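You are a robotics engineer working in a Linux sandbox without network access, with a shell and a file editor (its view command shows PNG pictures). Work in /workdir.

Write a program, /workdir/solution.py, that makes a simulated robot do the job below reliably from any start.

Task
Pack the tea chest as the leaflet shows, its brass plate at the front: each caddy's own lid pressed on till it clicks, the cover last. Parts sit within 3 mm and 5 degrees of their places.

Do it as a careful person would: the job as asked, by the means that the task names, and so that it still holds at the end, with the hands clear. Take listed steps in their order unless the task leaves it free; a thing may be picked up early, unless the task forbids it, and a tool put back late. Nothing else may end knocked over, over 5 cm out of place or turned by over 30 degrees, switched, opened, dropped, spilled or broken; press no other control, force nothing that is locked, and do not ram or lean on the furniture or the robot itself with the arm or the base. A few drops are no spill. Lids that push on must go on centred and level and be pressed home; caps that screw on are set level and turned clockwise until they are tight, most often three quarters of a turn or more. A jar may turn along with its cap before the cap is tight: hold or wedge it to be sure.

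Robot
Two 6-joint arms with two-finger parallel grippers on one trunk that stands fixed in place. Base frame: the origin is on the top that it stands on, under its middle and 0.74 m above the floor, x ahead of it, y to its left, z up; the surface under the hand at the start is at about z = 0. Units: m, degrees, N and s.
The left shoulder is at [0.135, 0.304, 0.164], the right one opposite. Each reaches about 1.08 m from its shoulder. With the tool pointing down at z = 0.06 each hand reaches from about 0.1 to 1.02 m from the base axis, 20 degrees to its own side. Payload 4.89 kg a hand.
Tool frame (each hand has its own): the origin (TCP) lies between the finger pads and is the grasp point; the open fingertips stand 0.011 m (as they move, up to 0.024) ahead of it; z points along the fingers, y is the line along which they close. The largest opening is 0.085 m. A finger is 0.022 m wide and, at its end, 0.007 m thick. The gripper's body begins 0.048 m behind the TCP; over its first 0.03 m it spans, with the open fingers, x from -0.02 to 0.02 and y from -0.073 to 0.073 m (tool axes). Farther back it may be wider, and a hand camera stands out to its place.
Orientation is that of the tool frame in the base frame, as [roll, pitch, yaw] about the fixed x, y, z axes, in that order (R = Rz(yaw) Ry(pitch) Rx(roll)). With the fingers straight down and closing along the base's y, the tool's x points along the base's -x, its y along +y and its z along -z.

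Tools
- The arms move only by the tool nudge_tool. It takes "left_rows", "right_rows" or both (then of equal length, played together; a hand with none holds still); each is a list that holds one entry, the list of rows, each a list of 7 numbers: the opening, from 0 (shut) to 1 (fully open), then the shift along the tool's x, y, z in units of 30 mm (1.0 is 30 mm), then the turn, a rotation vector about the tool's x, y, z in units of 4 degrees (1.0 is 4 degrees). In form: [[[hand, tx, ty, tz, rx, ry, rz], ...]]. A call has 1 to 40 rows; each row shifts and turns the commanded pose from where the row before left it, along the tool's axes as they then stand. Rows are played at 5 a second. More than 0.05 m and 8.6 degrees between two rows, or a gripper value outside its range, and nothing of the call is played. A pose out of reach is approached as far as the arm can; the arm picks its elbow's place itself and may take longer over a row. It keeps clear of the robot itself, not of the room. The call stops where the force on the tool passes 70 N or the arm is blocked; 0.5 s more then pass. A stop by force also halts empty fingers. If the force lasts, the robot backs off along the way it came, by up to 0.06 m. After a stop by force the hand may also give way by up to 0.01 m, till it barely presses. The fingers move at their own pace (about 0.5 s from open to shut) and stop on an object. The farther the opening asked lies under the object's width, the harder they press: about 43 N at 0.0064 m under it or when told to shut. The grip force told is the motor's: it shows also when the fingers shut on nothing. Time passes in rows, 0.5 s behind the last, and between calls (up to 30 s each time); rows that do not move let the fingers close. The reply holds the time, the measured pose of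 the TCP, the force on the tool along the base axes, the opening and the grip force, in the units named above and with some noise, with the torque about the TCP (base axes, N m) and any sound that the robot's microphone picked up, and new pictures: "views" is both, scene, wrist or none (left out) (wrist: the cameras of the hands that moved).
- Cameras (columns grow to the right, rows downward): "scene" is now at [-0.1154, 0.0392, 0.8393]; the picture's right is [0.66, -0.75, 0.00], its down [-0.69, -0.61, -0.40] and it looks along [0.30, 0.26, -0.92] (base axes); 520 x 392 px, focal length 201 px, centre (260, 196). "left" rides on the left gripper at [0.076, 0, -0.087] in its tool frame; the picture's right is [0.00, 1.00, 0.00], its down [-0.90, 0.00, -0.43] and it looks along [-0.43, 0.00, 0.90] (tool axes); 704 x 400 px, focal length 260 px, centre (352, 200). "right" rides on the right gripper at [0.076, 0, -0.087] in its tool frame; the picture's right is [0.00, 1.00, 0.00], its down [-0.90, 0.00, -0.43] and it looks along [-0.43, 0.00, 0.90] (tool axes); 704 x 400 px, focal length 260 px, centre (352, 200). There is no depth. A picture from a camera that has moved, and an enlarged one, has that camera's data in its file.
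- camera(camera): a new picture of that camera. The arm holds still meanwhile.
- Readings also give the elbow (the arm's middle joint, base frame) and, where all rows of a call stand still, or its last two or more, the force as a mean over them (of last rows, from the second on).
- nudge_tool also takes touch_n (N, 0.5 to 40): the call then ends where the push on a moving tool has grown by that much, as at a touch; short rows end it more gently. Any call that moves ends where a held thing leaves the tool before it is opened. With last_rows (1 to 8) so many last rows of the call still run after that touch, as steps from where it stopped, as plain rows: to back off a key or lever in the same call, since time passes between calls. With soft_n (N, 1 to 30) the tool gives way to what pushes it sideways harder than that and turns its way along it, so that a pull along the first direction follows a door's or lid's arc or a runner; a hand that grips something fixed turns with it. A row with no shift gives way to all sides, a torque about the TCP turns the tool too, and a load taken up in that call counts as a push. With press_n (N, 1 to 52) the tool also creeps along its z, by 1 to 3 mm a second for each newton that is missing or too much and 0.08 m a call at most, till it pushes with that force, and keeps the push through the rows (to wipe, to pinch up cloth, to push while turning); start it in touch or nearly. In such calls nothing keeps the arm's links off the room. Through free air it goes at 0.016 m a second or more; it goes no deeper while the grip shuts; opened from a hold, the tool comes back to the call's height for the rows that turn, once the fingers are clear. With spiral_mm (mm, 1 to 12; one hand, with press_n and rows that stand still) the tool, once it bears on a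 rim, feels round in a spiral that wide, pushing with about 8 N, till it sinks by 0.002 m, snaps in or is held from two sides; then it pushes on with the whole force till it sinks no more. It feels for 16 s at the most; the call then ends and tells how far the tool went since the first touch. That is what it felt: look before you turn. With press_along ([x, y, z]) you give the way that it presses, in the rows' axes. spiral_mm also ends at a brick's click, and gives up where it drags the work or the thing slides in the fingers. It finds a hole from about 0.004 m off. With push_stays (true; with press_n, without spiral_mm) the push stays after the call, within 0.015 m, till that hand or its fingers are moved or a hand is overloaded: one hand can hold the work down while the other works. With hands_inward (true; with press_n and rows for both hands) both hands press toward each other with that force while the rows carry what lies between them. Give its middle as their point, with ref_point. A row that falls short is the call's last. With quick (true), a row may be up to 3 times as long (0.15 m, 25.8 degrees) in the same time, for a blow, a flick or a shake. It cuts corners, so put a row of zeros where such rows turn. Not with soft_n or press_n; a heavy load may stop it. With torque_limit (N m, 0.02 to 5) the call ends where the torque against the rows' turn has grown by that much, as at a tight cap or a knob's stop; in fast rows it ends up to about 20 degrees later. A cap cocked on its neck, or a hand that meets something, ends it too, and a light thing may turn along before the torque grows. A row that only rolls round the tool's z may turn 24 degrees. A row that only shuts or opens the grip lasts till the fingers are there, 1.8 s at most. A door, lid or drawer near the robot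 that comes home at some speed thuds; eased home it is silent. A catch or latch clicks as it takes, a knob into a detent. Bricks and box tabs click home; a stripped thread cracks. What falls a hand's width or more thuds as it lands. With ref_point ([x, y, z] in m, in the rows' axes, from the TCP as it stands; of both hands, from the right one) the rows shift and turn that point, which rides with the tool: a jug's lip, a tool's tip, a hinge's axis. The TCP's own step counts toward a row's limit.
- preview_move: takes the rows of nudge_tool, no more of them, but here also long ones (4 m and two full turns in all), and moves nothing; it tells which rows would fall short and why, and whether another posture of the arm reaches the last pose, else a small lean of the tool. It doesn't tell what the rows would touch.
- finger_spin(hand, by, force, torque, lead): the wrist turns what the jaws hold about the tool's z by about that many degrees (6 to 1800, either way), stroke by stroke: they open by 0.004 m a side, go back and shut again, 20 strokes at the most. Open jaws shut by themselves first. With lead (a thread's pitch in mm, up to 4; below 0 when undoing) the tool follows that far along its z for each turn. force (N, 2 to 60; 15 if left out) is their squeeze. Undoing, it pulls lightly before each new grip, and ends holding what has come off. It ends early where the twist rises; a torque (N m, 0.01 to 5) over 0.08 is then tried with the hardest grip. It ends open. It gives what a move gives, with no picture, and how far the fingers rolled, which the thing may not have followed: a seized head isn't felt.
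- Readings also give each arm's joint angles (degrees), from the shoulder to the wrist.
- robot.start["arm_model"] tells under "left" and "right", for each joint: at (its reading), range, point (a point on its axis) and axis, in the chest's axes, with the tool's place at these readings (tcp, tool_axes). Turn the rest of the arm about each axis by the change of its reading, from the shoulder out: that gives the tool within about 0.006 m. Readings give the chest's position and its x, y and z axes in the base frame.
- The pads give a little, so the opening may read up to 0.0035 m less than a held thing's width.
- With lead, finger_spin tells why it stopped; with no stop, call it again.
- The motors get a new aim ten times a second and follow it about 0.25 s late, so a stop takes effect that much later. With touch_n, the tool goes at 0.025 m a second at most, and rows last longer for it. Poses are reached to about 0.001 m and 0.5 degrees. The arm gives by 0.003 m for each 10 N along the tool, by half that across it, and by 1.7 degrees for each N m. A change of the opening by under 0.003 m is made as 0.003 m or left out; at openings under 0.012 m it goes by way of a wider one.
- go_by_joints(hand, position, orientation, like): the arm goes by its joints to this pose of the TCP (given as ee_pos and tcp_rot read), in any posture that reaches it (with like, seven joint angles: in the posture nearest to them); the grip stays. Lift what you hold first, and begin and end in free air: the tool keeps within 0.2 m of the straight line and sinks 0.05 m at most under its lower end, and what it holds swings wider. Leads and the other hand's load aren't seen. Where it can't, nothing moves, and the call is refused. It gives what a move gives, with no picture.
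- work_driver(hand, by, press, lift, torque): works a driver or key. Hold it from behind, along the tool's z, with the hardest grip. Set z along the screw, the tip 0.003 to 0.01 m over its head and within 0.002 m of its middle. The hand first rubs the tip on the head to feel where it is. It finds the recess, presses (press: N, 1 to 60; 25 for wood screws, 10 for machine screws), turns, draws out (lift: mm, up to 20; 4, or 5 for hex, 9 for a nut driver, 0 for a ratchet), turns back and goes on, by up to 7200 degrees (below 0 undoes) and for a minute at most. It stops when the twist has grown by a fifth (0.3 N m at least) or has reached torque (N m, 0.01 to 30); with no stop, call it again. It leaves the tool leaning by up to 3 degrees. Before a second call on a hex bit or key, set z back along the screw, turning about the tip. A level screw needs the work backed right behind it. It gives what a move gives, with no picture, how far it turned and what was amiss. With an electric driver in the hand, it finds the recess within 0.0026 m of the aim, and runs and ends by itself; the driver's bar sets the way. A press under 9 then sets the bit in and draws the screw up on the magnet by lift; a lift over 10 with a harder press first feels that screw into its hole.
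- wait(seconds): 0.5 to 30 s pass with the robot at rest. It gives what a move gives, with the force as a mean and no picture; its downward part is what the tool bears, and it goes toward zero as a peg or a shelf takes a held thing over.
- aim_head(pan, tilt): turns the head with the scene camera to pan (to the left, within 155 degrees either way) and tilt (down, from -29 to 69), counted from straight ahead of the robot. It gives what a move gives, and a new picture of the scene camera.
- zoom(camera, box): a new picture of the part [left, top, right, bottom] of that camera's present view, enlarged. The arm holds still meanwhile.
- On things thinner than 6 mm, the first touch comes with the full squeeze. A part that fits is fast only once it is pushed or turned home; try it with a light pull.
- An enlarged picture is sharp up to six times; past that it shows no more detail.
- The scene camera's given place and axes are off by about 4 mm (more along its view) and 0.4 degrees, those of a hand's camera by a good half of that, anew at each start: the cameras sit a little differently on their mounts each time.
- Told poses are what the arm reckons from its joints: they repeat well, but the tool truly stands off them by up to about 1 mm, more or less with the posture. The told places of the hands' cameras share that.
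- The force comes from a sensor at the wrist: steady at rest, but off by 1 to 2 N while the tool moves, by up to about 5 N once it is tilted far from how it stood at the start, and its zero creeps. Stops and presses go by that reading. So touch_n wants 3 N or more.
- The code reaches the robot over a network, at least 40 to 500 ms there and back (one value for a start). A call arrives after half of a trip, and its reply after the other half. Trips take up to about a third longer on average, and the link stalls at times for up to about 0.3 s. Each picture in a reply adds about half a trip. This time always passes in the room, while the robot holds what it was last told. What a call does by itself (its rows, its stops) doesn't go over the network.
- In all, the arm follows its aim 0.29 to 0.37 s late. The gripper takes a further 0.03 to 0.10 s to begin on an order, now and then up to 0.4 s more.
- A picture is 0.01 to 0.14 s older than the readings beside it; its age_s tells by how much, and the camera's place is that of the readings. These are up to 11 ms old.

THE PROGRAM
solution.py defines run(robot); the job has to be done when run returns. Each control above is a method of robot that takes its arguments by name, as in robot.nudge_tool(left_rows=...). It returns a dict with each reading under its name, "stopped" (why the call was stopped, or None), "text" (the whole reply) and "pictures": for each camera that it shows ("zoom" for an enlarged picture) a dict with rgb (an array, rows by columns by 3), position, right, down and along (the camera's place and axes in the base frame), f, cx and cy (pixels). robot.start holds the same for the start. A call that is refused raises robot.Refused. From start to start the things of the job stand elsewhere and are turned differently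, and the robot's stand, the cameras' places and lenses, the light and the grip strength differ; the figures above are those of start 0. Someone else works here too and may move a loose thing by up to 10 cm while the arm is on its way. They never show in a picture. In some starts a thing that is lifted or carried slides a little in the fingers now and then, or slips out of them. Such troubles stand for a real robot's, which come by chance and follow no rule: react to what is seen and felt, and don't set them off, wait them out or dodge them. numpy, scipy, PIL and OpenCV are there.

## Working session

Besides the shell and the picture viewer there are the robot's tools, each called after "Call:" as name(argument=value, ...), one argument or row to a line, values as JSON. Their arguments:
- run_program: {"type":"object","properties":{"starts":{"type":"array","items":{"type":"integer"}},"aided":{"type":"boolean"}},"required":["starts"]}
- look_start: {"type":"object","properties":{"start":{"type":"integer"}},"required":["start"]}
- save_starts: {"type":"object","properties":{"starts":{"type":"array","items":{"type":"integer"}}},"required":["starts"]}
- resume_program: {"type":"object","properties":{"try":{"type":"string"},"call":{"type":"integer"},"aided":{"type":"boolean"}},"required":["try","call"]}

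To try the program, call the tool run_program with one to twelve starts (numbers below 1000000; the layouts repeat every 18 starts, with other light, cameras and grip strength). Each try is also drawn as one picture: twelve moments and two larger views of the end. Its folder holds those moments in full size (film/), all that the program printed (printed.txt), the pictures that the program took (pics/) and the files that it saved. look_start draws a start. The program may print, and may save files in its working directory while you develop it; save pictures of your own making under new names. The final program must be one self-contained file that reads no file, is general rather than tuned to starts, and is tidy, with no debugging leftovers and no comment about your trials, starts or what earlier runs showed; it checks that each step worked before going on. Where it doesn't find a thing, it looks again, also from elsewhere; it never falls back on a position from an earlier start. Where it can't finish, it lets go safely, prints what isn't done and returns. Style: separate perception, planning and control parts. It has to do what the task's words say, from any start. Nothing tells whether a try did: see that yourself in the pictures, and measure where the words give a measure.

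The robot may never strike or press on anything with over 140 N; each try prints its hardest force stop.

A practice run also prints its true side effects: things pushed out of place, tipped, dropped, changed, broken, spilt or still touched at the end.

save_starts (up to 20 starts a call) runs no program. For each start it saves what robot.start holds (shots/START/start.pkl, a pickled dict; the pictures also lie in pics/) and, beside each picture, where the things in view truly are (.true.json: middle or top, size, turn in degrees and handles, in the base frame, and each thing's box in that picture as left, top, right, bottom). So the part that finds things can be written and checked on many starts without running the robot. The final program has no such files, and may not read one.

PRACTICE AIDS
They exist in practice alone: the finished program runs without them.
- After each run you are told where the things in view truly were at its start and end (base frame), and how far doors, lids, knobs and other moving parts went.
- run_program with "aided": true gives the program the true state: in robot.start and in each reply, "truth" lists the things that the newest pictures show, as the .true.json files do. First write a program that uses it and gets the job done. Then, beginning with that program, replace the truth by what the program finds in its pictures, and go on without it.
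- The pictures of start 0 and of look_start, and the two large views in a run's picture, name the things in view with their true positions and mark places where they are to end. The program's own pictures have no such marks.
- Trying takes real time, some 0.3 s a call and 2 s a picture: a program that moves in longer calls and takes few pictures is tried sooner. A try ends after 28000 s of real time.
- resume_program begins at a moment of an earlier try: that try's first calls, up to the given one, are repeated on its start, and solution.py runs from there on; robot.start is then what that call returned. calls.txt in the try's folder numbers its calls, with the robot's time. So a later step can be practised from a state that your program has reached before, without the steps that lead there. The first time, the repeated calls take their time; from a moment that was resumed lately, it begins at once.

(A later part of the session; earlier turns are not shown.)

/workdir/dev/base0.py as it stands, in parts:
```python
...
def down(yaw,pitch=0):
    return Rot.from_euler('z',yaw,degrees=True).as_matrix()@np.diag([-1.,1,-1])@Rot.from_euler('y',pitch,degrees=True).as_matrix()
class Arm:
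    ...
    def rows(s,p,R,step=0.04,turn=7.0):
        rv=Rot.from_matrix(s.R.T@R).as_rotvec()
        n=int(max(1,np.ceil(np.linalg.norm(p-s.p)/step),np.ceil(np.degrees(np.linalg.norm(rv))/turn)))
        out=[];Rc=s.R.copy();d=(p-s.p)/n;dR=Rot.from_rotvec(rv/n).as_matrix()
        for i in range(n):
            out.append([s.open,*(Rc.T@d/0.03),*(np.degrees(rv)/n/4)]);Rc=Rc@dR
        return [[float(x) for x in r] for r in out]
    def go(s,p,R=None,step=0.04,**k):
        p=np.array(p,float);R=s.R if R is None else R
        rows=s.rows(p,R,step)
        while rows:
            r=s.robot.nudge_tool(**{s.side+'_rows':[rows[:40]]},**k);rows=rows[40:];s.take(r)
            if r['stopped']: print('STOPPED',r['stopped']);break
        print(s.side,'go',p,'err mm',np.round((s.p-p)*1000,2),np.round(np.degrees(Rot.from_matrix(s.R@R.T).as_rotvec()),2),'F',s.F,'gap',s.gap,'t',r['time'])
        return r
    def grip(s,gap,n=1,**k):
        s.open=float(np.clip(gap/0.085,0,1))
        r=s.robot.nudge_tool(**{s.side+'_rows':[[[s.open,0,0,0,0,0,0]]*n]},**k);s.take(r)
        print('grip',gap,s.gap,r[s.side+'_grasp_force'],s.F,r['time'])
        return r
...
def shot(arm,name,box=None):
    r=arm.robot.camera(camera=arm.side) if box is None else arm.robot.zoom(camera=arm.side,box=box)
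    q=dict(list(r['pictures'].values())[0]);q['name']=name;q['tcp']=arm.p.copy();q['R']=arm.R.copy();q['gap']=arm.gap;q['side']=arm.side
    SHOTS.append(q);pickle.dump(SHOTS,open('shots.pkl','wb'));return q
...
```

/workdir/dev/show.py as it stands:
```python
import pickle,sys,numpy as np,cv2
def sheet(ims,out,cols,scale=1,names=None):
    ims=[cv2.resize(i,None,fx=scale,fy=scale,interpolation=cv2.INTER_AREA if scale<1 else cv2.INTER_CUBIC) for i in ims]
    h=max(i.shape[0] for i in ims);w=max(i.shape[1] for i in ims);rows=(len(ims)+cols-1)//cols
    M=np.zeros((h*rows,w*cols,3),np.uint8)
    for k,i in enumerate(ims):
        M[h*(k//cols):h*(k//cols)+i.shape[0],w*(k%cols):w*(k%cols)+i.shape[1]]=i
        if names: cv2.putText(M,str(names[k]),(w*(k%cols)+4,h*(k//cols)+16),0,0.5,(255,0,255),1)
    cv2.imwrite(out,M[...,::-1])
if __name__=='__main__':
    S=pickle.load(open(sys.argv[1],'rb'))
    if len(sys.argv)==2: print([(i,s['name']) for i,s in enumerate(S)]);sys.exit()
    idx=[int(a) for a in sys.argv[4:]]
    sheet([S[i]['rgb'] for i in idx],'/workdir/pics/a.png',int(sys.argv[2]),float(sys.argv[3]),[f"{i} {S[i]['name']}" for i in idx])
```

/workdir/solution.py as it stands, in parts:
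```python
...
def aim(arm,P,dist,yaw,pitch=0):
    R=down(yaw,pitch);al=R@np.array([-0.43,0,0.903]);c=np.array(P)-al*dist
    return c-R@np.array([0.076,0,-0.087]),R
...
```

Call:
resume_program(
  try="006_start4",
  call=57,
  aided=true,
)

```text
start 4: the program ran to its end; ended at 167 s after 57 calls; force stops 0; side effects: chest long is still touched; picture: runs/009_start4/film.png
truly, at the start (base frame, m): long divider middle [0.287, 0.22, 0.026], turned -90.0 degrees; short divider middle [0.247, 0.22, 0.026], turned -90.0 degrees; short divider middle [0.207, 0.22, 0.026], turned -90.0 degrees; green tea caddy middle [0.285, -0.24, 0.03], turned -86.0 degrees; red tea caddy middle [0.141, -0.29, 0.03], turned -101.0 degrees; yellow tea caddy middle [0.285, -0.168, 0.03], turned -99.0 degrees; blue tea caddy middle [0.135, -0.069, 0.03], turned -78.0 degrees; white tea caddy middle [0.273, -0.34, 0.03], turned -104.0 degrees; black tea caddy middle [0.2, -0.18, 0.03], turned -121.0 degrees; chest cover middle [0.4, 0.222, 0.037], turned -92.0 degrees; green caddy lid middle [0.456, -0.308, 0.008], turned -89.0 degrees; red caddy lid middle [0.366, -0.166, 0.008], turned -91.0 degrees; yellow caddy lid middle [0.436, -0.112, 0.008], turned -81.0 degrees; blue caddy lid middle [0.373, -0.271, 0.008], turned -87.0 degrees; white caddy lid middle [0.435, -0.183, 0.008], turned -99.0 degrees; black caddy lid middle [0.413, -0.015, 0.008], turned -71.0 degrees
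truly, at the end (base frame, m): long divider middle [0.288, -0.015, 0.068], turned -92.0 degrees; short divider middle [0.247, 0.22, 0.026], turned -90.0 degrees; short divider middle [0.207, 0.22, 0.026], turned -90.0 degrees; green tea caddy middle [0.285, -0.24, 0.03], turned -86.0 degrees; red tea caddy middle [0.141, -0.29, 0.03], turned -101.0 degrees; yellow tea caddy middle [0.285, -0.168, 0.03], turned -99.0 degrees; blue tea caddy middle [0.135, -0.069, 0.03], turned -78.0 degrees; white tea caddy middle [0.273, -0.34, 0.03], turned -104.0 degrees; black tea caddy middle [0.2, -0.18, 0.03], turned -121.0 degrees; chest cover middle [0.4, 0.222, 0.037], turned -92.0 degrees; green caddy lid middle [0.456, -0.308, 0.008], turned -89.0 degrees; red caddy lid middle [0.366, -0.166, 0.008], turned -91.0 degrees; yellow caddy lid middle [0.436, -0.112, 0.008], turned -81.0 degrees; blue caddy lid middle [0.373, -0.271, 0.008], turned -87.0 degrees; white caddy lid middle [0.435, -0.183, 0.008], turned -99.0 degrees; black caddy lid middle [0.413, -0.015, 0.008], turned -71.0 degrees
0 0 0 pre [288.3 -16. ] [ 0.2  0.  -0. ] end [288.3 -15.3  61.9] [ 0.2  0.  -0. ] [-0.2 -0.1 -0.4] [0.01, -0.05, 0.01] 
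1 0 0 pre [289.5 -15.7] [0.2 0.4 0. ] end [288.9 -15.5  62.3] [0.2 0.4 0. ] [-0.6 -0.1 -0.9] [0.04, -0.06, 0.01] 
2 0 0 pre [290.4 -16. ] [0.2 0.4 0. ] end [289.9 -15.5  84.5] [ 0.   0.5 -0.2] [-0.8 -0.1 -0.4] [0.04, -0.03, -0.03] STOP
3 0 0 pre [291.1 -15.6] [-0.1  0.4 -0.1] end [290.4 -15.5  85.1] [-0.1  0.5 -0.2] [-0.2  0.6  0.3] [-0.09, 0.03, -0.02] STOP
-1 0 0 pre [287.5 -14.8] [-0.1  0.4 -0.2] end [287.5 -15.8  62. ] [-0.1  0.2 -0.1] [0.8 0.1 0.1] [0.0, 0.04, 0.01] 
-2 0 0 pre [286.5 -15.4] [-0.1  0.3 -0.1] end [286.7 -15.2  62.7] [-0.1  0.2 -0.1] [ 0.  -0.4  0.1] [0.04, -0.07, 0.02] 
-3 0 0 pre [285.7 -15.3] [-0.1  0.3 -0.1] end [286.2 -15.4  84.3] [-0.1  0.3 -0.1] [ 0.2  0.1 -1. ] [0.0, 0.02, -0.01] STOP
0 1 0 pre [287.9 -14.6] [-0.1  0.3 -0.1] end [288.5 -15.2  86.7] [ 0.2  0.2 -0.1] [0.1 0.8 1.1] [-0.08, -0.01, 0.01] STOP
0 2 0 pre [288.5 -13.9] [ 0.3  0.2 -0.1] end [288.7 -14.3  87.3] [0.2 0.3 0. ] [-0.9  0.   0.3] [0.01, -0.12, 0.02] STOP
0 3 0 pre [288.7 -12. ] [0.2 0.2 0. ] end [288.8 -12.5  85.8] [0.1 0.3 0. ] [-0.1  0.  -0.4] [0.0, -0.03, -0.02] STOP
0 -1 0 pre [288.3 -17. ] [0.2 0.2 0. ] end [287.7 -16.3  87.5] [-0.3  0.3 -0.3] [-0.1 -0.1 -1.1] [0.02, -0.03, -0.01] STOP
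0 -2 0 pre [288.1 -17.7] [ 0.2  0.2 -0.3] end [288.5 -17.7  91.3] [ 0.2  0.2 -0.3] [-0.4  0.3 -0.2] [-0.04, -0.08, -0.01] STOP
0 -3 0 pre [288.2 -18.6] [ 0.2  0.2 -0.3] end [288.4 -17.8  90.4] [-0.3  0.2 -0.3] [-0.4 -0.1  0.2] [0.04, -0.08, 0.0] STOP
0 0 0.5 pre [288.9 -15.5] [0.2 0.1 0.2] end [287.8 -15.9  83.8] [-0.2  0.2 -0. ] [-0.9 -0.3 -0.4] [0.04, -0.02, 0.03] STOP
0 0 1 pre [288.1 -15.7] [-0.2  0.2  1. ] end [288.2 -15.6  83.9] [-0.2  0.1  0.9] [ 0.  -0.2 -0.6] [0.05, 0.0, 0.0] STOP
0 0 1.5 pre [288.2 -15.7] [-0.2  0.1  1.4] end [288.7 -15.5  83.1] [-0.3  0.1  1.4] [0.1 0.5 0.1] [-0.05, -0.02, 0.03] STOP
0 0 -0.5 pre [288.5 -15.5] [-0.2  0.1 -0.7] end [288.6 -15.8  86.1] [-0.2  0.1 -0.7] [-0.7 -0.2 -0.4] [-0.02, -0.1, 0.0] STOP
0 0 -1 pre [288.6 -15.5] [-0.2  0.1 -1.2] end [288.6 -15.7  85.7] [ 0.   0.  -1.2] [ 0.1 -0.5  0.7] [0.13, -0.07, 0.01] STOP
0 0 -1.5 pre [288.6 -15.8] [-0.  -0.  -1.7] end [288.7 -16.2  85.3] [ 0.3 -0.  -1.6] [-0.6 -1.2  0.3] [0.26, -0.13, 0.03] STOP
[{'name': 'long divider', 'centre': [0.288, -0.015, 0.06], 'size': [0.169, 0.004, 0.044], 'yaw': -92.0, 'tilt': 0, 'foot_top_z': [0.038, 0.083]}]
```

```bash
cd /workdir
cat dev/base0.py > solution.py; cat >> solution.py <<'EOF'
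def run(robot):
    L=Arm(robot,'left');Rr=Arm(robot,'right')
    def prev(A,pts):
        p,R=A.p.copy(),A.R.copy();rows=[]
        for q,Q in pts:
            q=np.array(q);rows.append([1.0]+[float(v) for v in (*(R.T@(q-p)/0.03),*(np.degrees(Rot.from_matrix(R.T@Q).as_rotvec())/4))]);p,R=q,Q
        return robot.preview_move(**{A.side+'_rows':[rows]})['text']
    for A,x,y in [(Rr,.141,-.29),(L,.141,-.29),(Rr,.067,-.197),(L,.067,-.197),(L,.237,.385)]:
        for yaw in (0,-90,90):
            print(A.side,x,y,yaw,prev(A,[([x,y,.25],down(yaw)),([x,y,.15],down(yaw)),([x,y,.1],down(yaw)),([x,y,.06],down(yaw))]))
    Rr.go([0.35,-0.62,0.35])
    L.go([0.42,0.2,0.35])
    L.go([0.42,0.1,0.3],down(0,50));shot(L,'back')
    L.go([0.42,0.1,0.3],down(0,0));L.go([0.42,0.1,0.3],down(90,-45));shot(L,'side')
    Rr.go([0.35,-0.3,0.35]);Rr.go([0.35,-0.3,0.3],down(90,-50));shot(Rr,'sideR')
    L.go([0.35,0.3,0.3],down(0,0));L.go([0.3,0.05,0.25],down(0,0));shot(Rr,'sideR2');shot(Rr,'sideR2z',[250,50,450,350])
EOF
```

```text
(no output)
```

Call:
run_program(
  starts=[4],
)

```text
start 4: the program ran to its end; ended at 37 s after 29 calls; force stops 0; side effects: none; picture: runs/010_start4/film.png
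truly, at the start (base frame, m): long divider middle [0.287, 0.22, 0.026], turned -90.0 degrees; short divider middle [0.247, 0.22, 0.026], turned -90.0 degrees; short divider middle [0.207, 0.22, 0.026], turned -90.0 degrees; green tea caddy middle [0.285, -0.24, 0.03], turned -86.0 degrees; red tea caddy middle [0.141, -0.29, 0.03], turned -101.0 degrees; yellow tea caddy middle [0.285, -0.168, 0.03], turned -99.0 degrees; blue tea caddy middle [0.135, -0.069, 0.03], turned -78.0 degrees; white tea caddy middle [0.273, -0.34, 0.03], turned -104.0 degrees; black tea caddy middle [0.2, -0.18, 0.03], turned -121.0 degrees; chest cover middle [0.4, 0.222, 0.037], turned -92.0 degrees; green caddy lid middle [0.456, -0.308, 0.008], turned -89.0 degrees; red caddy lid middle [0.366, -0.166, 0.008], turned -91.0 degrees; yellow caddy lid middle [0.436, -0.112, 0.008], turned -81.0 degrees; blue caddy lid middle [0.373, -0.271, 0.008], turned -87.0 degrees; white caddy lid middle [0.435, -0.183, 0.008], turned -99.0 degrees; black caddy lid middle [0.413, -0.015, 0.008], turned -71.0 degrees
truly, at the end (base frame, m): long divider middle [0.287, 0.22, 0.026], turned -90.0 degrees; short divider middle [0.247, 0.22, 0.026], turned -90.0 degrees; short divider middle [0.207, 0.22, 0.026], turned -90.0 degrees; green tea caddy middle [0.285, -0.24, 0.03], turned -86.0 degrees; yellow tea caddy middle [0.285, -0.168, 0.03], turned -99.0 degrees; blue tea caddy middle [0.135, -0.069, 0.03], turned -78.0 degrees; white tea caddy middle [0.273, -0.34, 0.03], turned -104.0 degrees; black tea caddy middle [0.2, -0.18, 0.03], turned -121.0 degrees; chest cover middle [0.4, 0.222, 0.037], turned -92.0 degrees; green caddy lid middle [0.456, -0.308, 0.008], turned -89.0 degrees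; red caddy lid middle [0.366, -0.166, 0.008], turned -91.0 degrees; yellow caddy lid middle [0.436, -0.112, 0.008], turned -81.0 degrees; blue caddy lid middle [0.373, -0.271, 0.008], turned -87.0 degrees; white caddy lid middle [0.435, -0.183, 0.008], turned -99.0 degrees; black caddy lid middle [0.413, -0.015, 0.008], turned -71.0 degrees; tea chest middle [0.287, -0.015, 0.021], turned -90.0 degrees
7 0 every row is in reach
right 0.067 -0.197 -90 every row is in reach
right 0.067 -0.197 90 every row is in reach
left 0.067 -0.197 0 left hand would fall short: row 1, 2, 3, 4 (row 1: the arm would meet the other arm; short by 0.06 m and 0.0 degrees; no clear posture reaches the last pose from here)
left 0.067 -0.197 -90 left hand would fall short: row 1, 2, 3, 4 (row 1: the arm would meet the other arm; short by 0.06 m and 7.0 degrees; no clear posture reaches the last pose from here; it does with the tool turned by [-30.0, 0.0, 0.0] degrees about the base axes)
left 0.067 -0.197 90 left hand would fall short: row 1, 2, 3, 4 (row 1: the arm would meet the other arm; short by 0.06 m and 7.0 degrees; no clear posture reaches the last pose from here)
left 0.237 0.385 0 left hand would fall short: row 2, 3, 4 (row 2: the arm would meet the robot's body; short by 0.041 m and 0.0 degrees; no clear posture reaches the last pose from here; it does with the tool turned by [0.0, 15.0, 0.0] degrees about the base axes)
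left 0.237 0.385 -90 left hand would fall short: row 2, 3, 4 (row 2: the arm would meet the robot's body; short by 0.065 m and 0.0 degrees; no clear posture reaches the last pose from here; it does with the tool turned by [0.0, 15.0, 0.0] degrees about the base axes)
left 0.237 0.385 90 left hand would fall short: row 2, 3, 4 (row 2: the arm would meet the robot's body; short by 0.065 m and 0.0 degrees; no clear posture reaches the last pose from here; it does with the tool turned by [0.0, 15.0, 0.0] degrees about the base axes)
right go [ 0.35 -0.62  0.35] err mm [-0.1 -0.5 -0.3] [0.2 0.1 0. ] F [ 0.5 -0.3 -0.2] gap 0.0851 t 8.9
left go [0.42 0.2  0.35] err mm [-0.3 -0.1 -0.4] [ 0.  -0.1 -0. ] F [ 0.4  0.  -0.7] gap 0.0851 t 10.9
left go [0.42 0.1  0.3 ] err mm [ 0.  -0.2  0.6] [ 0.19  0.1  -0.23] F [ 0.5  4.3 -2.2] gap 0.0851 t 13.7
left go [0.42 0.1  0.3 ] err mm [-0.2 -0.2  0. ] [-0.1  0.2  0.1] F [-0.1  0.3 -0.5] gap 0.0851 t 16.9
left go [0.42 0.1  0.3 ] err mm [-0.3 -0.2 -0.2] [ 0.  -0.   0.1] F [-0.6  0.7 -0.9] gap 0.0851 t 20.9
right go [ 0.35 -0.3   0.35] err mm [ 0.1 -0.2 -1. ] [-0.4 -0.   0. ] F [ 0.  -0.5  0. ] gap 0.0851 t 24.3
right go [ 0.35 -0.3   0.3 ] err mm [ 0.5  0.  -0.3] [ 0.4   0.06 -0.02] F [-1.4 -0.5  1.4] gap 0.0851 t 28.4
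left go [0.35 0.3  0.3 ] err mm [-0.3  0.4 -0.4] [-0.4 -0.5 -0. ] F [ 0.2 -0.9 -0.2] gap 0.0851 t 32.9
left go [0.3  0.05 0.25] err mm [-0.8 -0.1 -1.4] [0.5 0.1 0.1] F [-0.4 -0.3  0.3] gap 0.0851 t 35.4
```

```bash
cd /workdir; d=$(ls -d runs/*_start4 | tail -1); head -15 $d/printed.txt | cut -c1-420; python3 dev/show.py $d/shots.pkl 2 1 0 1 2 3
```

```text
right 0.141 -0.29 0 right hand would fall short: row 2, 3, 4 (row 2: the arm would meet the robot's body; short by 0.072 m and 0.0 degrees; no clear posture reaches the last pose from here; it does with the tool turned by [-30.0, 0.0, 0.0] degrees about the base axes)
right 0.141 -0.29 -90 right hand would fall short: row 1, 2, 3, 4 (row 1: the arm would meet the robot's body; short by 0.008 m and 2.0 degrees; no clear posture reaches the last pose from here; it does with the tool turned by [-30.0, 0.0, 0.0] degrees about the base axes)
right 0.141 -0.29 90 right hand would fall short: row 1, 2, 3, 4 (row 1: the arm would meet the robot's body; short by 0.008 m and 2.0 degrees; no clear posture reaches the last pose from here; it does with the tool turned by [-30.0, 0.0, 0.0] degrees about the base axes)
left 0.141 -0.29 0 left hand would fall short: row 1, 2, 3, 4 (row 1: the arm would meet the other arm; short by 0.06 m and 0.0 degrees; no clear posture reaches the last pose from here)
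left 0.141 -0.29 -90 left hand would fall short: row 1, 2, 3, 4 (row 1: the arm would meet the other arm; short by 0.035 m and 5.0 degrees; no clear posture reaches the last pose from here)
left 0.141 -0.29 90 left hand would fall short: row 1, 2, 3, 4 (row 1: the arm would meet the other arm; short by 0.035 m and 5.0 degrees; no clear posture reaches the last pose from here)
right 0.067 -0.197 0 every row is in reach
right 0.067 -0.197 -90 every row is in reach
right 0.067 -0.197 90 every row is in reach
left 0.067 -0.197 0 left hand would fall short: row 1, 2, 3, 4 (row 1: the arm would meet the other arm; short by 0.06 m and 0.0 degrees; no clear posture reaches the last pose from here)
left 0.067 -0.197 -90 left hand would fall short: row 1, 2, 3, 4 (row 1: the arm would meet the other arm; short by 0.06 m and 7.0 degrees; no clear posture reaches the last pose from here; it does with the tool turned by [-30.0, 0.0, 0.0] degrees about the base axes)
left 0.067 -0.197 90 left hand would fall short: row 1, 2, 3, 4 (row 1: the arm would meet the other arm; short by 0.06 m and 7.0 degrees; no clear posture reaches the last pose from here)
left 0.237 0.385 0 left hand would fall short: row 2, 3, 4 (row 2: the arm would meet the robot's body; short by 0.041 m and 0.0 degrees; no clear posture reaches the last pose from here; it does with the tool turned by [0.0, 15.0, 0.0] degrees about the base axes)
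left 0.237 0.385 -90 left hand would fall short: row 2, 3, 4 (row 2: the arm would meet the robot's body; short by 0.065 m and 0.0 degrees; no clear posture reaches the last pose from here; it does with the tool turned by [0.0, 15.0, 0.0] degrees about the base axes)
left 0.237 0.385 90 left hand would fall short: row 2, 3, 4 (row 2: the arm would meet the robot's body; short by 0.065 m and 0.0 degrees; no clear posture reaches the last pose from here; it does with the tool turned by [0.0, 15.0, 0.0] degrees about the base axes)
```

View /workdir/pics/a.png

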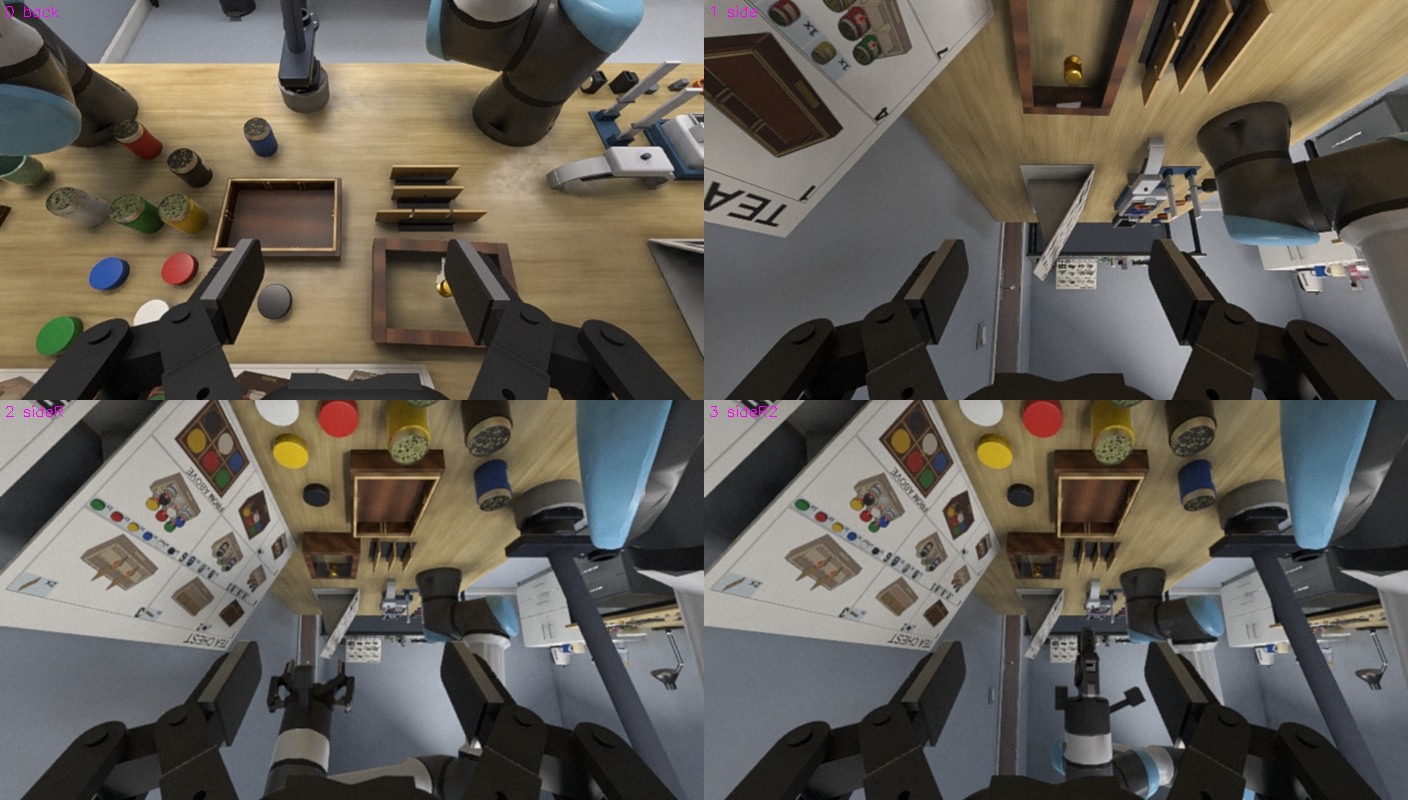

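```bash
cd /workdir
cat dev/base0.py > solution.py; cat >> solution.py <<'EOF'
import re
def run(robot):
    L=Arm(robot,'left');Rr=Arm(robot,'right')
    def prev(A,pts,op=1.0):
        p,R=A.p.copy(),A.R.copy();rows=[]
        for q,Q in pts:
            q=np.array(q);rows.append([op]+[float(v) for v in (*(R.T@(q-p)/0.03),*(np.degrees(Rot.from_matrix(R.T@Q).as_rotvec())/4))]);p,R=q,Q
        t=robot.preview_move(**{A.side+'_rows':[rows]})['text']
        m=re.search(r'\(row (\d+): ([^;]*);',t)
        return (int(m.group(1)),m.group(2)) if m else (None,t)
    Rr.go([0.35,-0.62,0.35]);L.go([0.42,0.42,0.3])
    ds=np.arange(0.30,0.125,-0.005)
    why=set()
    for op in (1.0,0.1):
        L.grip(op*0.085)
        for z in (0.04,0.08,0.15,0.22,0.3):
            o=[]
            for yaw in (-135,-90,-45,0,45,90,135,170):
                n,w=prev(L,[([0.06+d,0.42,z],down(yaw)) for d in ds],op);why.add(w)
                o.append('%d:%s%s'%(yaw,'-' if n is None else round(ds[n-1]*1000+5),w[-3:]))
            print('open',op,'z',z,' '.join(o))
    for ax,tilt in (('y',10),('y',20),('y',30),('x',15),('x',30),('x',-15),('x',-30)):
        for z in (0.06,0.13):
            o=[]
            for yaw in (-90,0,90,170):
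                n,w=prev(L,[([0.06+d,0.42,z],Rot.from_euler(ax,tilt,degrees=True).as_matrix()@down(yaw)) for d in ds],0.1);why.add(w)
                o.append('%d:%s%s'%(yaw,'-' if n is None else round(ds[n-1]*1000+5),w[-3:]))
            print('tilt',ax,tilt,'z',z,' '.join(o))
    ds=np.arange(0.80,0.99,0.005)
    for z in (0.03,0.07,0.13,0.2):
        n,w=prev(L,[([0.06+d,0.42,z],down(0)) for d in ds]);print('far',z,ds[n-2],w)
    print(why)
EOF
```

```text
(no output)
```

Call:
run_program(
  starts=[4],
)

```text
start 4: the program ran to its end; ended at 62 s after 144 calls; force stops 0; side effects: none; picture: runs/011_start4/film.png
truly, at the start (base frame, m): long divider middle [0.287, 0.22, 0.026], turned -90.0 degrees; short divider middle [0.247, 0.22, 0.026], turned -90.0 degrees; short divider middle [0.207, 0.22, 0.026], turned -90.0 degrees; green tea caddy middle [0.285, -0.24, 0.03], turned -86.0 degrees; red tea caddy middle [0.141, -0.29, 0.03], turned -101.0 degrees; yellow tea caddy middle [0.285, -0.168, 0.03], turned -99.0 degrees; blue tea caddy middle [0.135, -0.069, 0.03], turned -78.0 degrees; white tea caddy middle [0.273, -0.34, 0.03], turned -104.0 degrees; black tea caddy middle [0.2, -0.18, 0.03], turned -121.0 degrees; chest cover middle [0.4, 0.222, 0.037], turned -92.0 degrees; green caddy lid middle [0.456, -0.308, 0.008], turned -89.0 degrees; red caddy lid middle [0.366, -0.166, 0.008], turned -91.0 degrees; yellow caddy lid middle [0.436, -0.112, 0.008], turned -81.0 degrees; blue caddy lid middle [0.373, -0.271, 0.008], turned -87.0 degrees; white caddy lid middle [0.435, -0.183, 0.008], turned -99.0 degrees; black caddy lid middle [0.413, -0.015, 0.008], turned -71.0 degrees
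truly, at the end (base frame, m): long divider middle [0.287, 0.22, 0.026], turned -90.0 degrees; short divider middle [0.247, 0.22, 0.026], turned -90.0 degrees; short divider middle [0.207, 0.22, 0.026], turned -90.0 degrees; green tea caddy middle [0.285, -0.24, 0.03], turned -86.0 degrees; red tea caddy middle [0.141, -0.29, 0.03], turned -101.0 degrees; yellow tea caddy middle [0.285, -0.168, 0.03], turned -99.0 degrees; blue tea caddy middle [0.135, -0.069, 0.03], turned -78.0 degrees; white tea caddy middle [0.273, -0.34, 0.03], turned -104.0 degrees; black tea caddy middle [0.2, -0.18, 0.03], turned -121.0 degrees; chest cover middle [0.4, 0.222, 0.037], turned -92.0 degrees; green caddy lid middle [0.456, -0.308, 0.008], turned -89.0 degrees; red caddy lid middle [0.366, -0.166, 0.008], turned -91.0 degrees; yellow caddy lid middle [0.436, -0.112, 0.008], turned -81.0 degrees; blue caddy lid middle [0.373, -0.271, 0.008], turned -87.0 degrees; white caddy lid middle [0.435, -0.183, 0.008], turned -99.0 degrees; black caddy lid middle [0.413, -0.015, 0.008], turned -71.0 degrees
right go [ 0.35 -0.62  0.35] err mm [-0.3 -0.2 -0.5] [0.2 0.1 0. ] F [0.3 0.2 0.3] gap 0.0851 t 3.3
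left go [0.42 0.42 0.3 ] err mm [-0.1 -0.8 -0.1] [-0.1 -0.  -0. ] F [ 0.4 -0.7 -0.7] gap 0.0851 t 5.7
grip 0.085 0.0851 0.1 [ 0.5 -0.6 -1. ] 7.0
open 1.0 z 0.04 -135:240ody -90:240ody -45:240ody 0:240ody 45:240ody 90:240ody 135:240ody 170:240ody
open 1.0 z 0.08 -135:200er) -90:195ody -45:210ody 0:195ody 45:225ody 90:195ody 135:210ody 170:200ody
open 1.0 z 0.15 -135:200er) -90:205ody -45:205ody 0:205ody 45:200ody 90:205ody 135:210ody 170:205ody
open 1.0 z 0.22 -135:200er) -90:205ody -45:200ody 0:205ody 45:200ody 90:205ody 135:200ody 170:205ody
open 1.0 z 0.3 -135:200er) -90:195ody -45:195ody 0:195ody 45:195ody 90:195ody 135:195ody 170:195ody
grip 0.0085 0.0092 0.0 [ 0.3 -0.8 -0.9] 23.9
open 0.1 z 0.04 -135:240ody -90:240ody -45:240ody 0:240ody 45:240ody 90:240ody 135:240ody 170:240ody
open 0.1 z 0.08 -135:200er) -90:195ody -45:200ody 0:195ody 45:225ody 90:195ody 135:200ody 170:195ody
open 0.1 z 0.15 -135:200er) -90:205ody -45:205ody 0:205ody 45:205ody 90:205ody 135:205ody 170:205ody
open 0.1 z 0.22 -135:200er) -90:205ody -45:200ody 0:205ody 45:200ody 90:205ody 135:200ody 170:205ody
open 0.1 z 0.3 -135:200er) -90:195ody -45:195ody 0:195ody 45:195ody 90:195ody 135:195ody 170:195ody
tilt y 10 z 0.06 -90:160ody 0:170ody 90:170ody 170:165ody
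tilt y 10 z 0.13 -90:160ody 0:165ody 90:160ody 170:165ody
tilt y 20 z 0.06 -90:140ody 0:145ody 90:145ody 170:145ody
tilt y 20 z 0.13 -90:-ach 0:140ody 90:135ody 170:145ody
tilt y 30 z 0.06 -90:-ach 0:-ach 90:-ach 170:-ach
tilt y 30 z 0.13 -90:-ach 0:-ach 90:-ach 170:-ach
tilt x 15 z 0.06 -90:225ody 0:225ody 90:225ody 170:225ody
tilt x 15 z 0.13 -90:155ody 0:170ody 90:165ody 170:165ody
tilt x 30 z 0.06 -90:220ody 0:220ody 90:220ody 170:220ody
tilt x 30 z 0.13 -90:145ody 0:165ody 90:145ody 170:-ach
tilt x -15 z 0.06 -90:205ody 0:205ody 90:210ody 170:210ody
tilt x -15 z 0.13 -90:205ody 0:200ody 90:205ody 170:205ody
tilt x -30 z 0.06 -90:205ody 0:210ody 90:210ody 170:215ody
tilt x -30 z 0.13 -90:215ody 0:210ody 90:215ody 170:215ody
far 0.03 0.9200000000000002 joint 3 at its end (1 is at the shoulder)
far 0.07 0.9150000000000001 joint 3 at its end (1 is at the shoulder)
far 0.13 0.9000000000000001 joint 3 at its end (1 is at the shoulder)
far 0.2 0.8800000000000001 joint 3 at its end (1 is at the shoulder)
{"the arm would meet the robot's body", 'every row is in reach', 'joint 6 at its end (1 is at the shoulder)'}
```

```bash
cd /workdir; d=$(ls -d runs/*_start4 | tail -1); head -8 $d/printed.txt | cut -c1-420
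```

```text
right go [ 0.35 -0.62  0.35] err mm [-0.3 -0.2 -0.5] [0.2 0.1 0. ] F [0.3 0.2 0.3] gap 0.0851 t 3.3
left go [0.42 0.42 0.3 ] err mm [-0.1 -0.8 -0.1] [-0.1 -0.  -0. ] F [ 0.4 -0.7 -0.7] gap 0.0851 t 5.7
grip 0.085 0.0851 0.1 [ 0.5 -0.6 -1. ] 7.0
open 1.0 z 0.04 -135:240ody -90:240ody -45:240ody 0:240ody 45:240ody 90:240ody 135:240ody 170:240ody
open 1.0 z 0.08 -135:200er) -90:195ody -45:210ody 0:195ody 45:225ody 90:195ody 135:210ody 170:200ody
open 1.0 z 0.15 -135:200er) -90:205ody -45:205ody 0:205ody 45:200ody 90:205ody 135:210ody 170:205ody
open 1.0 z 0.22 -135:200er) -90:205ody -45:200ody 0:205ody 45:200ody 90:205ody 135:200ody 170:205ody
open 1.0 z 0.3 -135:200er) -90:195ody -45:195ody 0:195ody 45:195ody 90:195ody 135:195ody 170:195ody
```

```bash
cd /workdir; df -h . | tail -1
mkdir -p src; cat > src/10_geometry.py <<'EOF'


# ---------------------------------------------------------------- geometry

def turn(axis, degrees):
    """Rotation matrix about 'x', 'y' or 'z'."""
    return Rotation.from_euler(axis, degrees, degrees=True).as_matrix()


def pose(position=(0, 0, 0), axes=None):
    """A 4 x 4 pose from a position and a rotation matrix."""
    T = np.eye(4)
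    T[:3, 3] = position
    if axes is not None:
        T[:3, :3] = axes
    return T


def upright(x, y, z=0.0, yaw=0.0):
    """The pose of a thing that stands level."""
    return pose((x, y, z), turn("z", yaw))


def hand_pose(position, yaw, pitch=0.0):
    """Fingers down, turned by yaw (0: camera toward the robot), leaning about the closing line."""
    return pose(position, turn("z", yaw) @ FINGERS_DOWN @ turn("y", pitch))


def shifted(T, dx=0.0, dy=0.0, dz=0.0):
    """The pose moved along the base axes."""
    return pose(T[:3, 3] + (dx, dy, dz), T[:3, :3])


def at_height(T, z):
    return shifted(T, dz=z - T[2, 3])


def apply(T, points):
    return np.asarray(points, float) @ T[:3, :3].T + T[:3, 3]


def twist(v):
    """The pose for a shift (m) and a rotation vector (rad), given as six numbers."""
    return pose(v[:3], Rotation.from_rotvec(v[3:]).as_matrix())


def rotation_vector(axes):
    return Rotation.from_matrix(axes).as_rotvec()


def wrap(degrees, period=360.0):
    return (degrees + period / 2) % period - period / 2


def yaw_of(T):
    """The turn of a thing or a hand about the vertical, read off its y axis."""
    return float(np.degrees(np.arctan2(-T[0, 1], T[1, 1])))


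def tilt_of(T):
    """The angle between a thing's z axis and the vertical."""
    return float(np.degrees(np.arccos(np.clip(T[2, 2], -1, 1))))


def apart(A, B):
    """Level distance between two poses."""
    return float(np.linalg.norm(A[:2, 3] - B[:2, 3]))


def unit(v):
    v = np.asarray(v, float)
    return v / np.maximum(np.linalg.norm(v, axis=-1, keepdims=True), 1e-12)
EOF
cat > dev/collect.py <<'EOF'
import numpy as np, pickle, re, cv2
from scipy.spatial.transform import Rotation
inv=np.linalg.inv
FINGERS_DOWN=np.diag([-1.,1,-1])
#GEOM
class Arm:
    def __init__(s,robot,side):
        s.robot=robot;s.side=side;s.sign=1 if side=='left' else -1;s.open=1.0
        s.base=np.array(robot.start['arm_model'][side]['point'][0][:2]);s.take(robot.start);s.aim=s.T.copy()
    def take(s,r):
        s.r=r;s.T=pose(r[s.side+'_ee_pos'],Rotation.from_euler('xyz',r[s.side+'_tcp_rot'],degrees=True).as_matrix());s.gap=r[s.side+'_finger_gap'];s.F=np.array(r[s.side+'_wrist_force'])
    def polar(s,T):
        v=T[:2,3]-s.base;d=np.linalg.norm(v);a=np.degrees(np.arctan2(v[1],v[0]))
        h=a+s.sign*np.degrees(np.arcsin(min(1,0.127/d)))
        return a,d,h+wrap(yaw_of(T)-h)
    def arc(s,A,B):
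        a0,d0,y0=s.polar(A);a1,d1,y1=s.polar(B)
        t0=turn('z',-y0)@A[:3,:3];t1=turn('z',-y1)@B[:3,:3];rv=rotation_vector(t0.T@t1)
        n=int(max(1,np.ceil(np.linalg.norm([np.radians(a1-a0)*max(d0,d1),d1-d0,B[2,3]-A[2,3]])/0.045),np.ceil((abs(y1-y0)+np.degrees(np.linalg.norm(rv)))/8)))
        o=[]
        for t in np.arange(1,n+1)/n:
            a=np.radians(a0+t*(a1-a0));d=d0+t*(d1-d0)
            o.append(pose([*(s.base+d*np.array([np.cos(a),np.sin(a)])),A[2,3]+t*(B[2,3]-A[2,3])],turn('z',y0+t*(y1-y0))@t0@Rotation.from_rotvec(rv*t).as_matrix()))
        return o
    def line(s,A,B,step=0.04):
        rv=rotation_vector(A[:3,:3].T@B[:3,:3]);n=int(max(1,np.ceil(np.linalg.norm(B[:3,3]-A[:3,3])/step),np.ceil(np.degrees(np.linalg.norm(rv))/8)))
        return [pose(A[:3,3]+t*(B[:3,3]-A[:3,3]),A[:3,:3]@Rotation.from_rotvec(rv*t).as_matrix()) for t in np.arange(1,n+1)/n]
    def rows(s,P):
        A=s.aim;o=[]
        for B in P:
            D=inv(A)@B;o.append([float(v) for v in (s.open,*(D[:3,3]/0.03),*(np.degrees(rotation_vector(D[:3,:3]))/4))]);A=B
        return o
    def ok(s,P):
        P=P[::-1][::1+len(P)//40][::-1]
        t=s.robot.preview_move(**{s.side+'_rows':[s.rows(P)]})['text']
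        return 'every row' in t
    def play(s,P,**k):
        for i in range(0,len(P),40):
            r=s.robot.nudge_tool(**{s.side+'_rows':[s.rows(P[i:i+40])]},**k);s.take(r);s.aim=P[i:i+40][-1]
            if r['stopped'] or np.linalg.norm(s.T[:3,3]-s.aim[:3,3])>0.004:
                if 'touch_n' not in k: print('STOP',r['stopped'],r['text'][-200:])
                s.aim=s.T.copy();break
        return r
    def fly(s,B,z=0.15):
        z=max(z,B[2,3]);P=[]
        A=s.aim
        if A[2,3]<z-0.03: P=s.line(A,at_height(A,z));A=P[-1]
        P+=s.arc(A,at_height(B,z))
        if B[2,3]<z: P+=s.line(P[-1],B)
        if not s.ok(P): return False
        s.play(P);return True
    def to(s,B,step=0.04,**k): return s.play(s.line(s.aim,B,step),**k)
    def park(s,phi=70,r=0.45):
        a=s.sign*phi;return s.fly(hand_pose([*(s.base+r*np.array([np.cos(np.radians(a)),np.sin(np.radians(a))])),0.36],a),0.36)
    def grip(s,gap):
        s.open=float(np.clip(gap/0.085,0,1));return s.play([s.aim])
SHOTS=[]
def keep(r,name,arm=None):
    q=dict(list(r['pictures'].values())[0]);q['name']=name;q['truth']=r.get('truth')
    q['rgb']=cv2.imencode('.png',q['rgb'])[1]
    if arm: q.update(tcp=arm.T.copy(),gap=arm.gap,side=arm.side)
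    SHOTS.append(q);pickle.dump(SHOTS,open('shots.pkl','wb'));return q
def shot(arm,name,box=None):
    return keep(arm.robot.camera(camera=arm.side) if box is None else arm.robot.zoom(camera=arm.side,box=[float(b) for b in box]),name,arm)
def zshot(arm,name,P,k):
    c=apply(inv(arm.T),P)-[0.076,0,-0.087];al=c@[-.43,0,.903];u=352+260*c[1]/al;v=200+260*(c@[-.903,0,-.43])/al
    u=np.clip(u,352/k,704-352/k);v=np.clip(v,200/k,400-200/k)
    return shot(arm,name,[u-352/k,v-200/k,u+352/k,v+200/k])
def view(P,yaw,height,back):
    return hand_pose(np.array(P)+turn('z',yaw)@[0.076-back,0,height-0.087],yaw)
EOF
cat > dev/run_collect.py <<'EOF'
def run(robot):
    L=Arm(robot,'left');R=Arm(robot,'right');T={}
    def note(q):
        for t in q['truth']: T[t['name']+(str(t['centre'][0]) if 'short' in t['name'] else '')]=t
    assert L.park() and R.park()
    p=robot.start['pictures']['scene'];f=p['f']
    for y in (-0.2,0.2,0.55):
        d=np.array([0.3,y,0])-[-0.1,0,0.84]
        r=robot.aim_head(pan=float(np.degrees(np.arctan2(d[1],d[0]))),tilt=float(np.degrees(np.arctan2(-d[2],np.hypot(*d[:2])))))
        k=700/f;note(keep(robot.zoom(camera='scene',box=[260-260/k,196-196/k,260+260/k,196+196/k]),f'head{y}'))
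    for A,y in ((R,-0.2),(L,0.62),(L,0.2)):
        if A.fly(hand_pose([0.27,y,0.36],0)): note(shot(A,f'survey{y}',[138,0,566,243]))
        else: print('no survey',y)
        if A is R: R.park(110)
    ld=T['long divider']['centre'];C=[ld[0],ld[1]-0.235,0.04]
    print('chest',T.get('tea chest'))
    for yaw in (0,-70,-140,70):
        if L.fly(view(C,yaw,0.26,0.07),0.2): note(zshot(L,f'chest{yaw}',C,2.1))
        else: print('no chest',yaw)
    for nm,P,yaws in (('rack',[ld[0]-0.04,ld[1],0.048],(0,90,-90)),('cover',[*T['chest cover']['centre'][:2],0.05],(0,90))):
        for yaw in yaws:
            if L.fly(view(P,yaw,0.22,0.05),0.2): note(zshot(L,f'{nm}{yaw}',P,1.7))
            else: print('no',nm,yaw)
    A=L if C[1]>0.2 else R
    if A is R: L.park()
    for nm in sorted(T):
        if 'caddy' not in nm: continue
        P=np.array(T[nm]['centre'])
        for yaw in (0,-45,45,90,-90):
            if A.fly(view(P,yaw,0.18,0.08),0.17): note(zshot(A,nm,P,2.0));break
        else: print('no',nm)
    print('chest',T.get('tea chest'))
    pickle.dump(T,open('truth.pkl','wb'))
EOF
cat > dev/mk.sh <<'EOF'
#!/bin/bash
cd /workdir; sed '/^#GEOM/r src/10_geometry.py' dev/collect.py > solution.py; cat $1 >> solution.py
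EOF
chmod +x dev/mk.sh; dev/mk.sh dev/run_collect.py
python3 - <<'EOF'
s=open('/workdir/dev/show.py').read()
s=s.replace("if __name__=='__main__':\n    S=pickle.load(open(sys.argv[1],'rb'))","""def load(f):
    S=pickle.load(open(f,'rb'))
    for q in S:
        if q['rgb'].ndim<3: q['rgb']=cv2.imdecode(q['rgb'],1)
    return S
if __name__=='__main__':
    S=load(sys.argv[1])""")
open('/workdir/dev/show.py','w').write(s)
EOF
```

```text
/dev/vda        252G  1.5G   80G   2% /
```

Call:
run_program(
  starts=[0,4],
  aided=true,
)

```text
start 0: the program ran to its end; ended at 104 s after 76 calls; force stops 1, the hardest at 70 N; side effects: none; picture: runs/012_start0/film.png
truly, at the start (base frame, m): long divider middle [0.237, 0.62, 0.026], turned -90.0 degrees; short divider middle [0.197, 0.62, 0.026], turned -90.0 degrees; short divider middle [0.157, 0.62, 0.026], turned -90.0 degrees; green tea caddy middle [0.223, 0.137, 0.03], turned -2.0 degrees; red tea caddy middle [0.061, 0.156, 0.03], turned 16.0 degrees; yellow tea caddy middle [0.242, 0.204, 0.03], turned -90.0 degrees; blue tea caddy middle [0.101, 0.233, 0.03], turned -81.0 degrees; white tea caddy middle [0.183, 0.057, 0.03], turned -105.0 degrees; black tea caddy middle [0.135, 0.147, 0.03], turned -99.0 degrees; chest cover middle [0.339, 0.668, 0.037], turned -96.0 degrees; green caddy lid middle [0.288, 0.023, 0.008], turned -91.0 degrees; red caddy lid middle [0.31, 0.221, 0.008], turned -100.0 degrees; yellow caddy lid middle [0.374, 0.298, 0.008], turned -9.0 degrees; blue caddy lid middle [0.38, 0.133, 0.008], turned -95.0 degrees; white caddy lid middle [0.392, 0.22, 0.008], turned -87.0 degrees; black caddy lid middle [0.374, 0.388, 0.008], turned -83.0 degrees
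truly, at the end (base frame, m): long divider middle [0.237, 0.62, 0.026], turned -90.0 degrees; short divider middle [0.197, 0.62, 0.026], turned -90.0 degrees; short divider middle [0.157, 0.62, 0.026], turned -90.0 degrees; green tea caddy middle [0.223, 0.137, 0.03], turned -2.0 degrees; red tea caddy middle [0.061, 0.156, 0.03], turned 16.0 degrees; yellow tea caddy middle [0.242, 0.204, 0.03], turned -90.0 degrees; blue tea caddy middle [0.101, 0.233, 0.03], turned -81.0 degrees; white tea caddy middle [0.183, 0.057, 0.03], turned -105.0 degrees; black tea caddy middle [0.135, 0.147, 0.03], turned -99.0 degrees; chest cover middle [0.339, 0.668, 0.037], turned -96.0 degrees; green caddy lid middle [0.288, 0.023, 0.008], turned -91.0 degrees; red caddy lid middle [0.31, 0.221, 0.008], turned -100.0 degrees; yellow caddy lid middle [0.374, 0.298, 0.008], turned -9.0 degrees; blue caddy lid middle [0.38, 0.133, 0.008], turned -95.0 degrees; white caddy lid middle [0.392, 0.22, 0.008], turned -87.0 degrees; black caddy lid middle [0.374, 0.388, 0.008], turned -83.0 degrees
STOP stopped in row 14 (right hand): the force on the tool passed its limit at 70 N (the readings are from after the stop); the commanded pose is now the measured one ]
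stops so far: 1, the hardest at 70 N
stopped in row 14 (right hand): the force on the tool passed its limit at 70 N (the readings are from after the stop); the commanded pose is now the measured one
STOP None z of: [150.0, -190.0]
chest position: [0.0001, -0.0001, 0.1639]
chest axes: [[1.0, -0.0001, 0.0], [0.0001, 1.0, 0.0], [0.0, 0.0, 1.0]]
head pan, tilt: [54.0, 51.1]
stops so far: 1, the hardest at 70 N
chest None
no chest -70
no chest -140
no rack 0
no rack 90
no rack -90
no blue tea caddy
chest None

start 4: the program ran to its end; ended at 140 s after 88 calls; force stops 0; side effects: none; picture: runs/012_start4/film.png
truly, at the start (base frame, m): long divider middle [0.287, 0.22, 0.026], turned -90.0 degrees; short divider middle [0.247, 0.22, 0.026], turned -90.0 degrees; short divider middle [0.207, 0.22, 0.026], turned -90.0 degrees; green tea caddy middle [0.285, -0.24, 0.03], turned -86.0 degrees; red tea caddy middle [0.141, -0.29, 0.03], turned -101.0 degrees; yellow tea caddy middle [0.285, -0.168, 0.03], turned -99.0 degrees; blue tea caddy middle [0.135, -0.069, 0.03], turned -78.0 degrees; white tea caddy middle [0.273, -0.34, 0.03], turned -104.0 degrees; black tea caddy middle [0.2, -0.18, 0.03], turned -121.0 degrees; chest cover middle [0.4, 0.222, 0.037], turned -92.0 degrees; green caddy lid middle [0.456, -0.308, 0.008], turned -89.0 degrees; red caddy lid middle [0.366, -0.166, 0.008], turned -91.0 degrees; yellow caddy lid middle [0.436, -0.112, 0.008], turned -81.0 degrees; blue caddy lid middle [0.373, -0.271, 0.008], turned -87.0 degrees; white caddy lid middle [0.435, -0.183, 0.008], turned -99.0 degrees; black caddy lid middle [0.413, -0.015, 0.008], turned -71.0 degrees
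truly, at the end (base frame, m): long divider middle [0.287, 0.22, 0.026], turned -90.0 degrees; short divider middle [0.247, 0.22, 0.026], turned -90.0 degrees; short divider middle [0.207, 0.22, 0.026], turned -90.0 degrees; green tea caddy middle [0.285, -0.24, 0.03], turned -86.0 degrees; red tea caddy middle [0.141, -0.29, 0.03], turned -101.0 degrees; yellow tea caddy middle [0.285, -0.168, 0.03], turned -99.0 degrees; blue tea caddy middle [0.135, -0.069, 0.03], turned -78.0 degrees; white tea caddy middle [0.273, -0.34, 0.03], turned -104.0 degrees; black tea caddy middle [0.2, -0.18, 0.03], turned -121.0 degrees; chest cover middle [0.4, 0.222, 0.037], turned -92.0 degrees; green caddy lid middle [0.456, -0.308, 0.008], turned -89.0 degrees; red caddy lid middle [0.366, -0.166, 0.008], turned -91.0 degrees; yellow caddy lid middle [0.436, -0.112, 0.008], turned -81.0 degrees; blue caddy lid middle [0.373, -0.271, 0.008], turned -87.0 degrees; white caddy lid middle [0.435, -0.183, 0.008], turned -99.0 degrees; black caddy lid middle [0.413, -0.015, 0.008], turned -71.0 degrees
chest {'name': 'tea chest', 'centre': [0.287, -0.015, 0.021], 'size': [0.19, 0.133, 0.042], 'yaw': -90.0, 'tilt': 0, 'foot_top_z': [0.0, 0.042]}
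no red tea caddy
chest {'name': 'tea chest', 'centre': [0.287, -0.015, 0.021], 'size': [0.19, 0.133, 0.042], 'yaw': -90.0, 'tilt': 0, 'foot_top_z': [0.0, 0.042]}
```

```bash
cd /workdir; d=$(ls -d runs/*_start0 | tail -1); echo $d; cat $d/printed.txt; python3 dev/show.py $d/shots.pkl; python3 dev/show.py $d/shots.pkl 3 0.72 0 1 2 3 4 5 6 7 8 9 10 11
```

```text
runs/012_start0
STOP stopped in row 14 (right hand): the force on the tool passed its limit at 70 N (the readings are from after the stop); the commanded pose is now the measured one ]
stops so far: 1, the hardest at 70 N
stopped in row 14 (right hand): the force on the tool passed its limit at 70 N (the readings are from after the stop); the commanded pose is now the measured one
STOP None z of: [150.0, -190.0]
chest position: [0.0001, -0.0001, 0.1639]
chest axes: [[1.0, -0.0001, 0.0], [0.0001, 1.0, 0.0], [0.0, 0.0, 1.0]]
head pan, tilt: [54.0, 51.1]
stops so far: 1, the hardest at 70 N
chest None
no chest -70
no chest -140
no rack 0
no rack 90
no rack -90
no blue tea caddy
chest None
[(0, 'head-0.2'), (1, 'head0.2'), (2, 'head0.55'), (3, 'survey-0.2'), (4, 'survey0.62'), (5, 'survey0.2'), (6, 'chest0'), (7, 'chest70'), (8, 'cover0'), (9, 'cover90'), (10, 'black caddy lid'), (11, 'black tea caddy'), (12, 'blue caddy lid'), (13, 'green caddy lid'), (14, 'green tea caddy'), (15, 'red caddy lid'), (16, 'red tea caddy'), (17, 'white caddy lid'), (18, 'white tea caddy'), (19, 'yellow caddy lid'), (20, 'yellow tea caddy')]
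```

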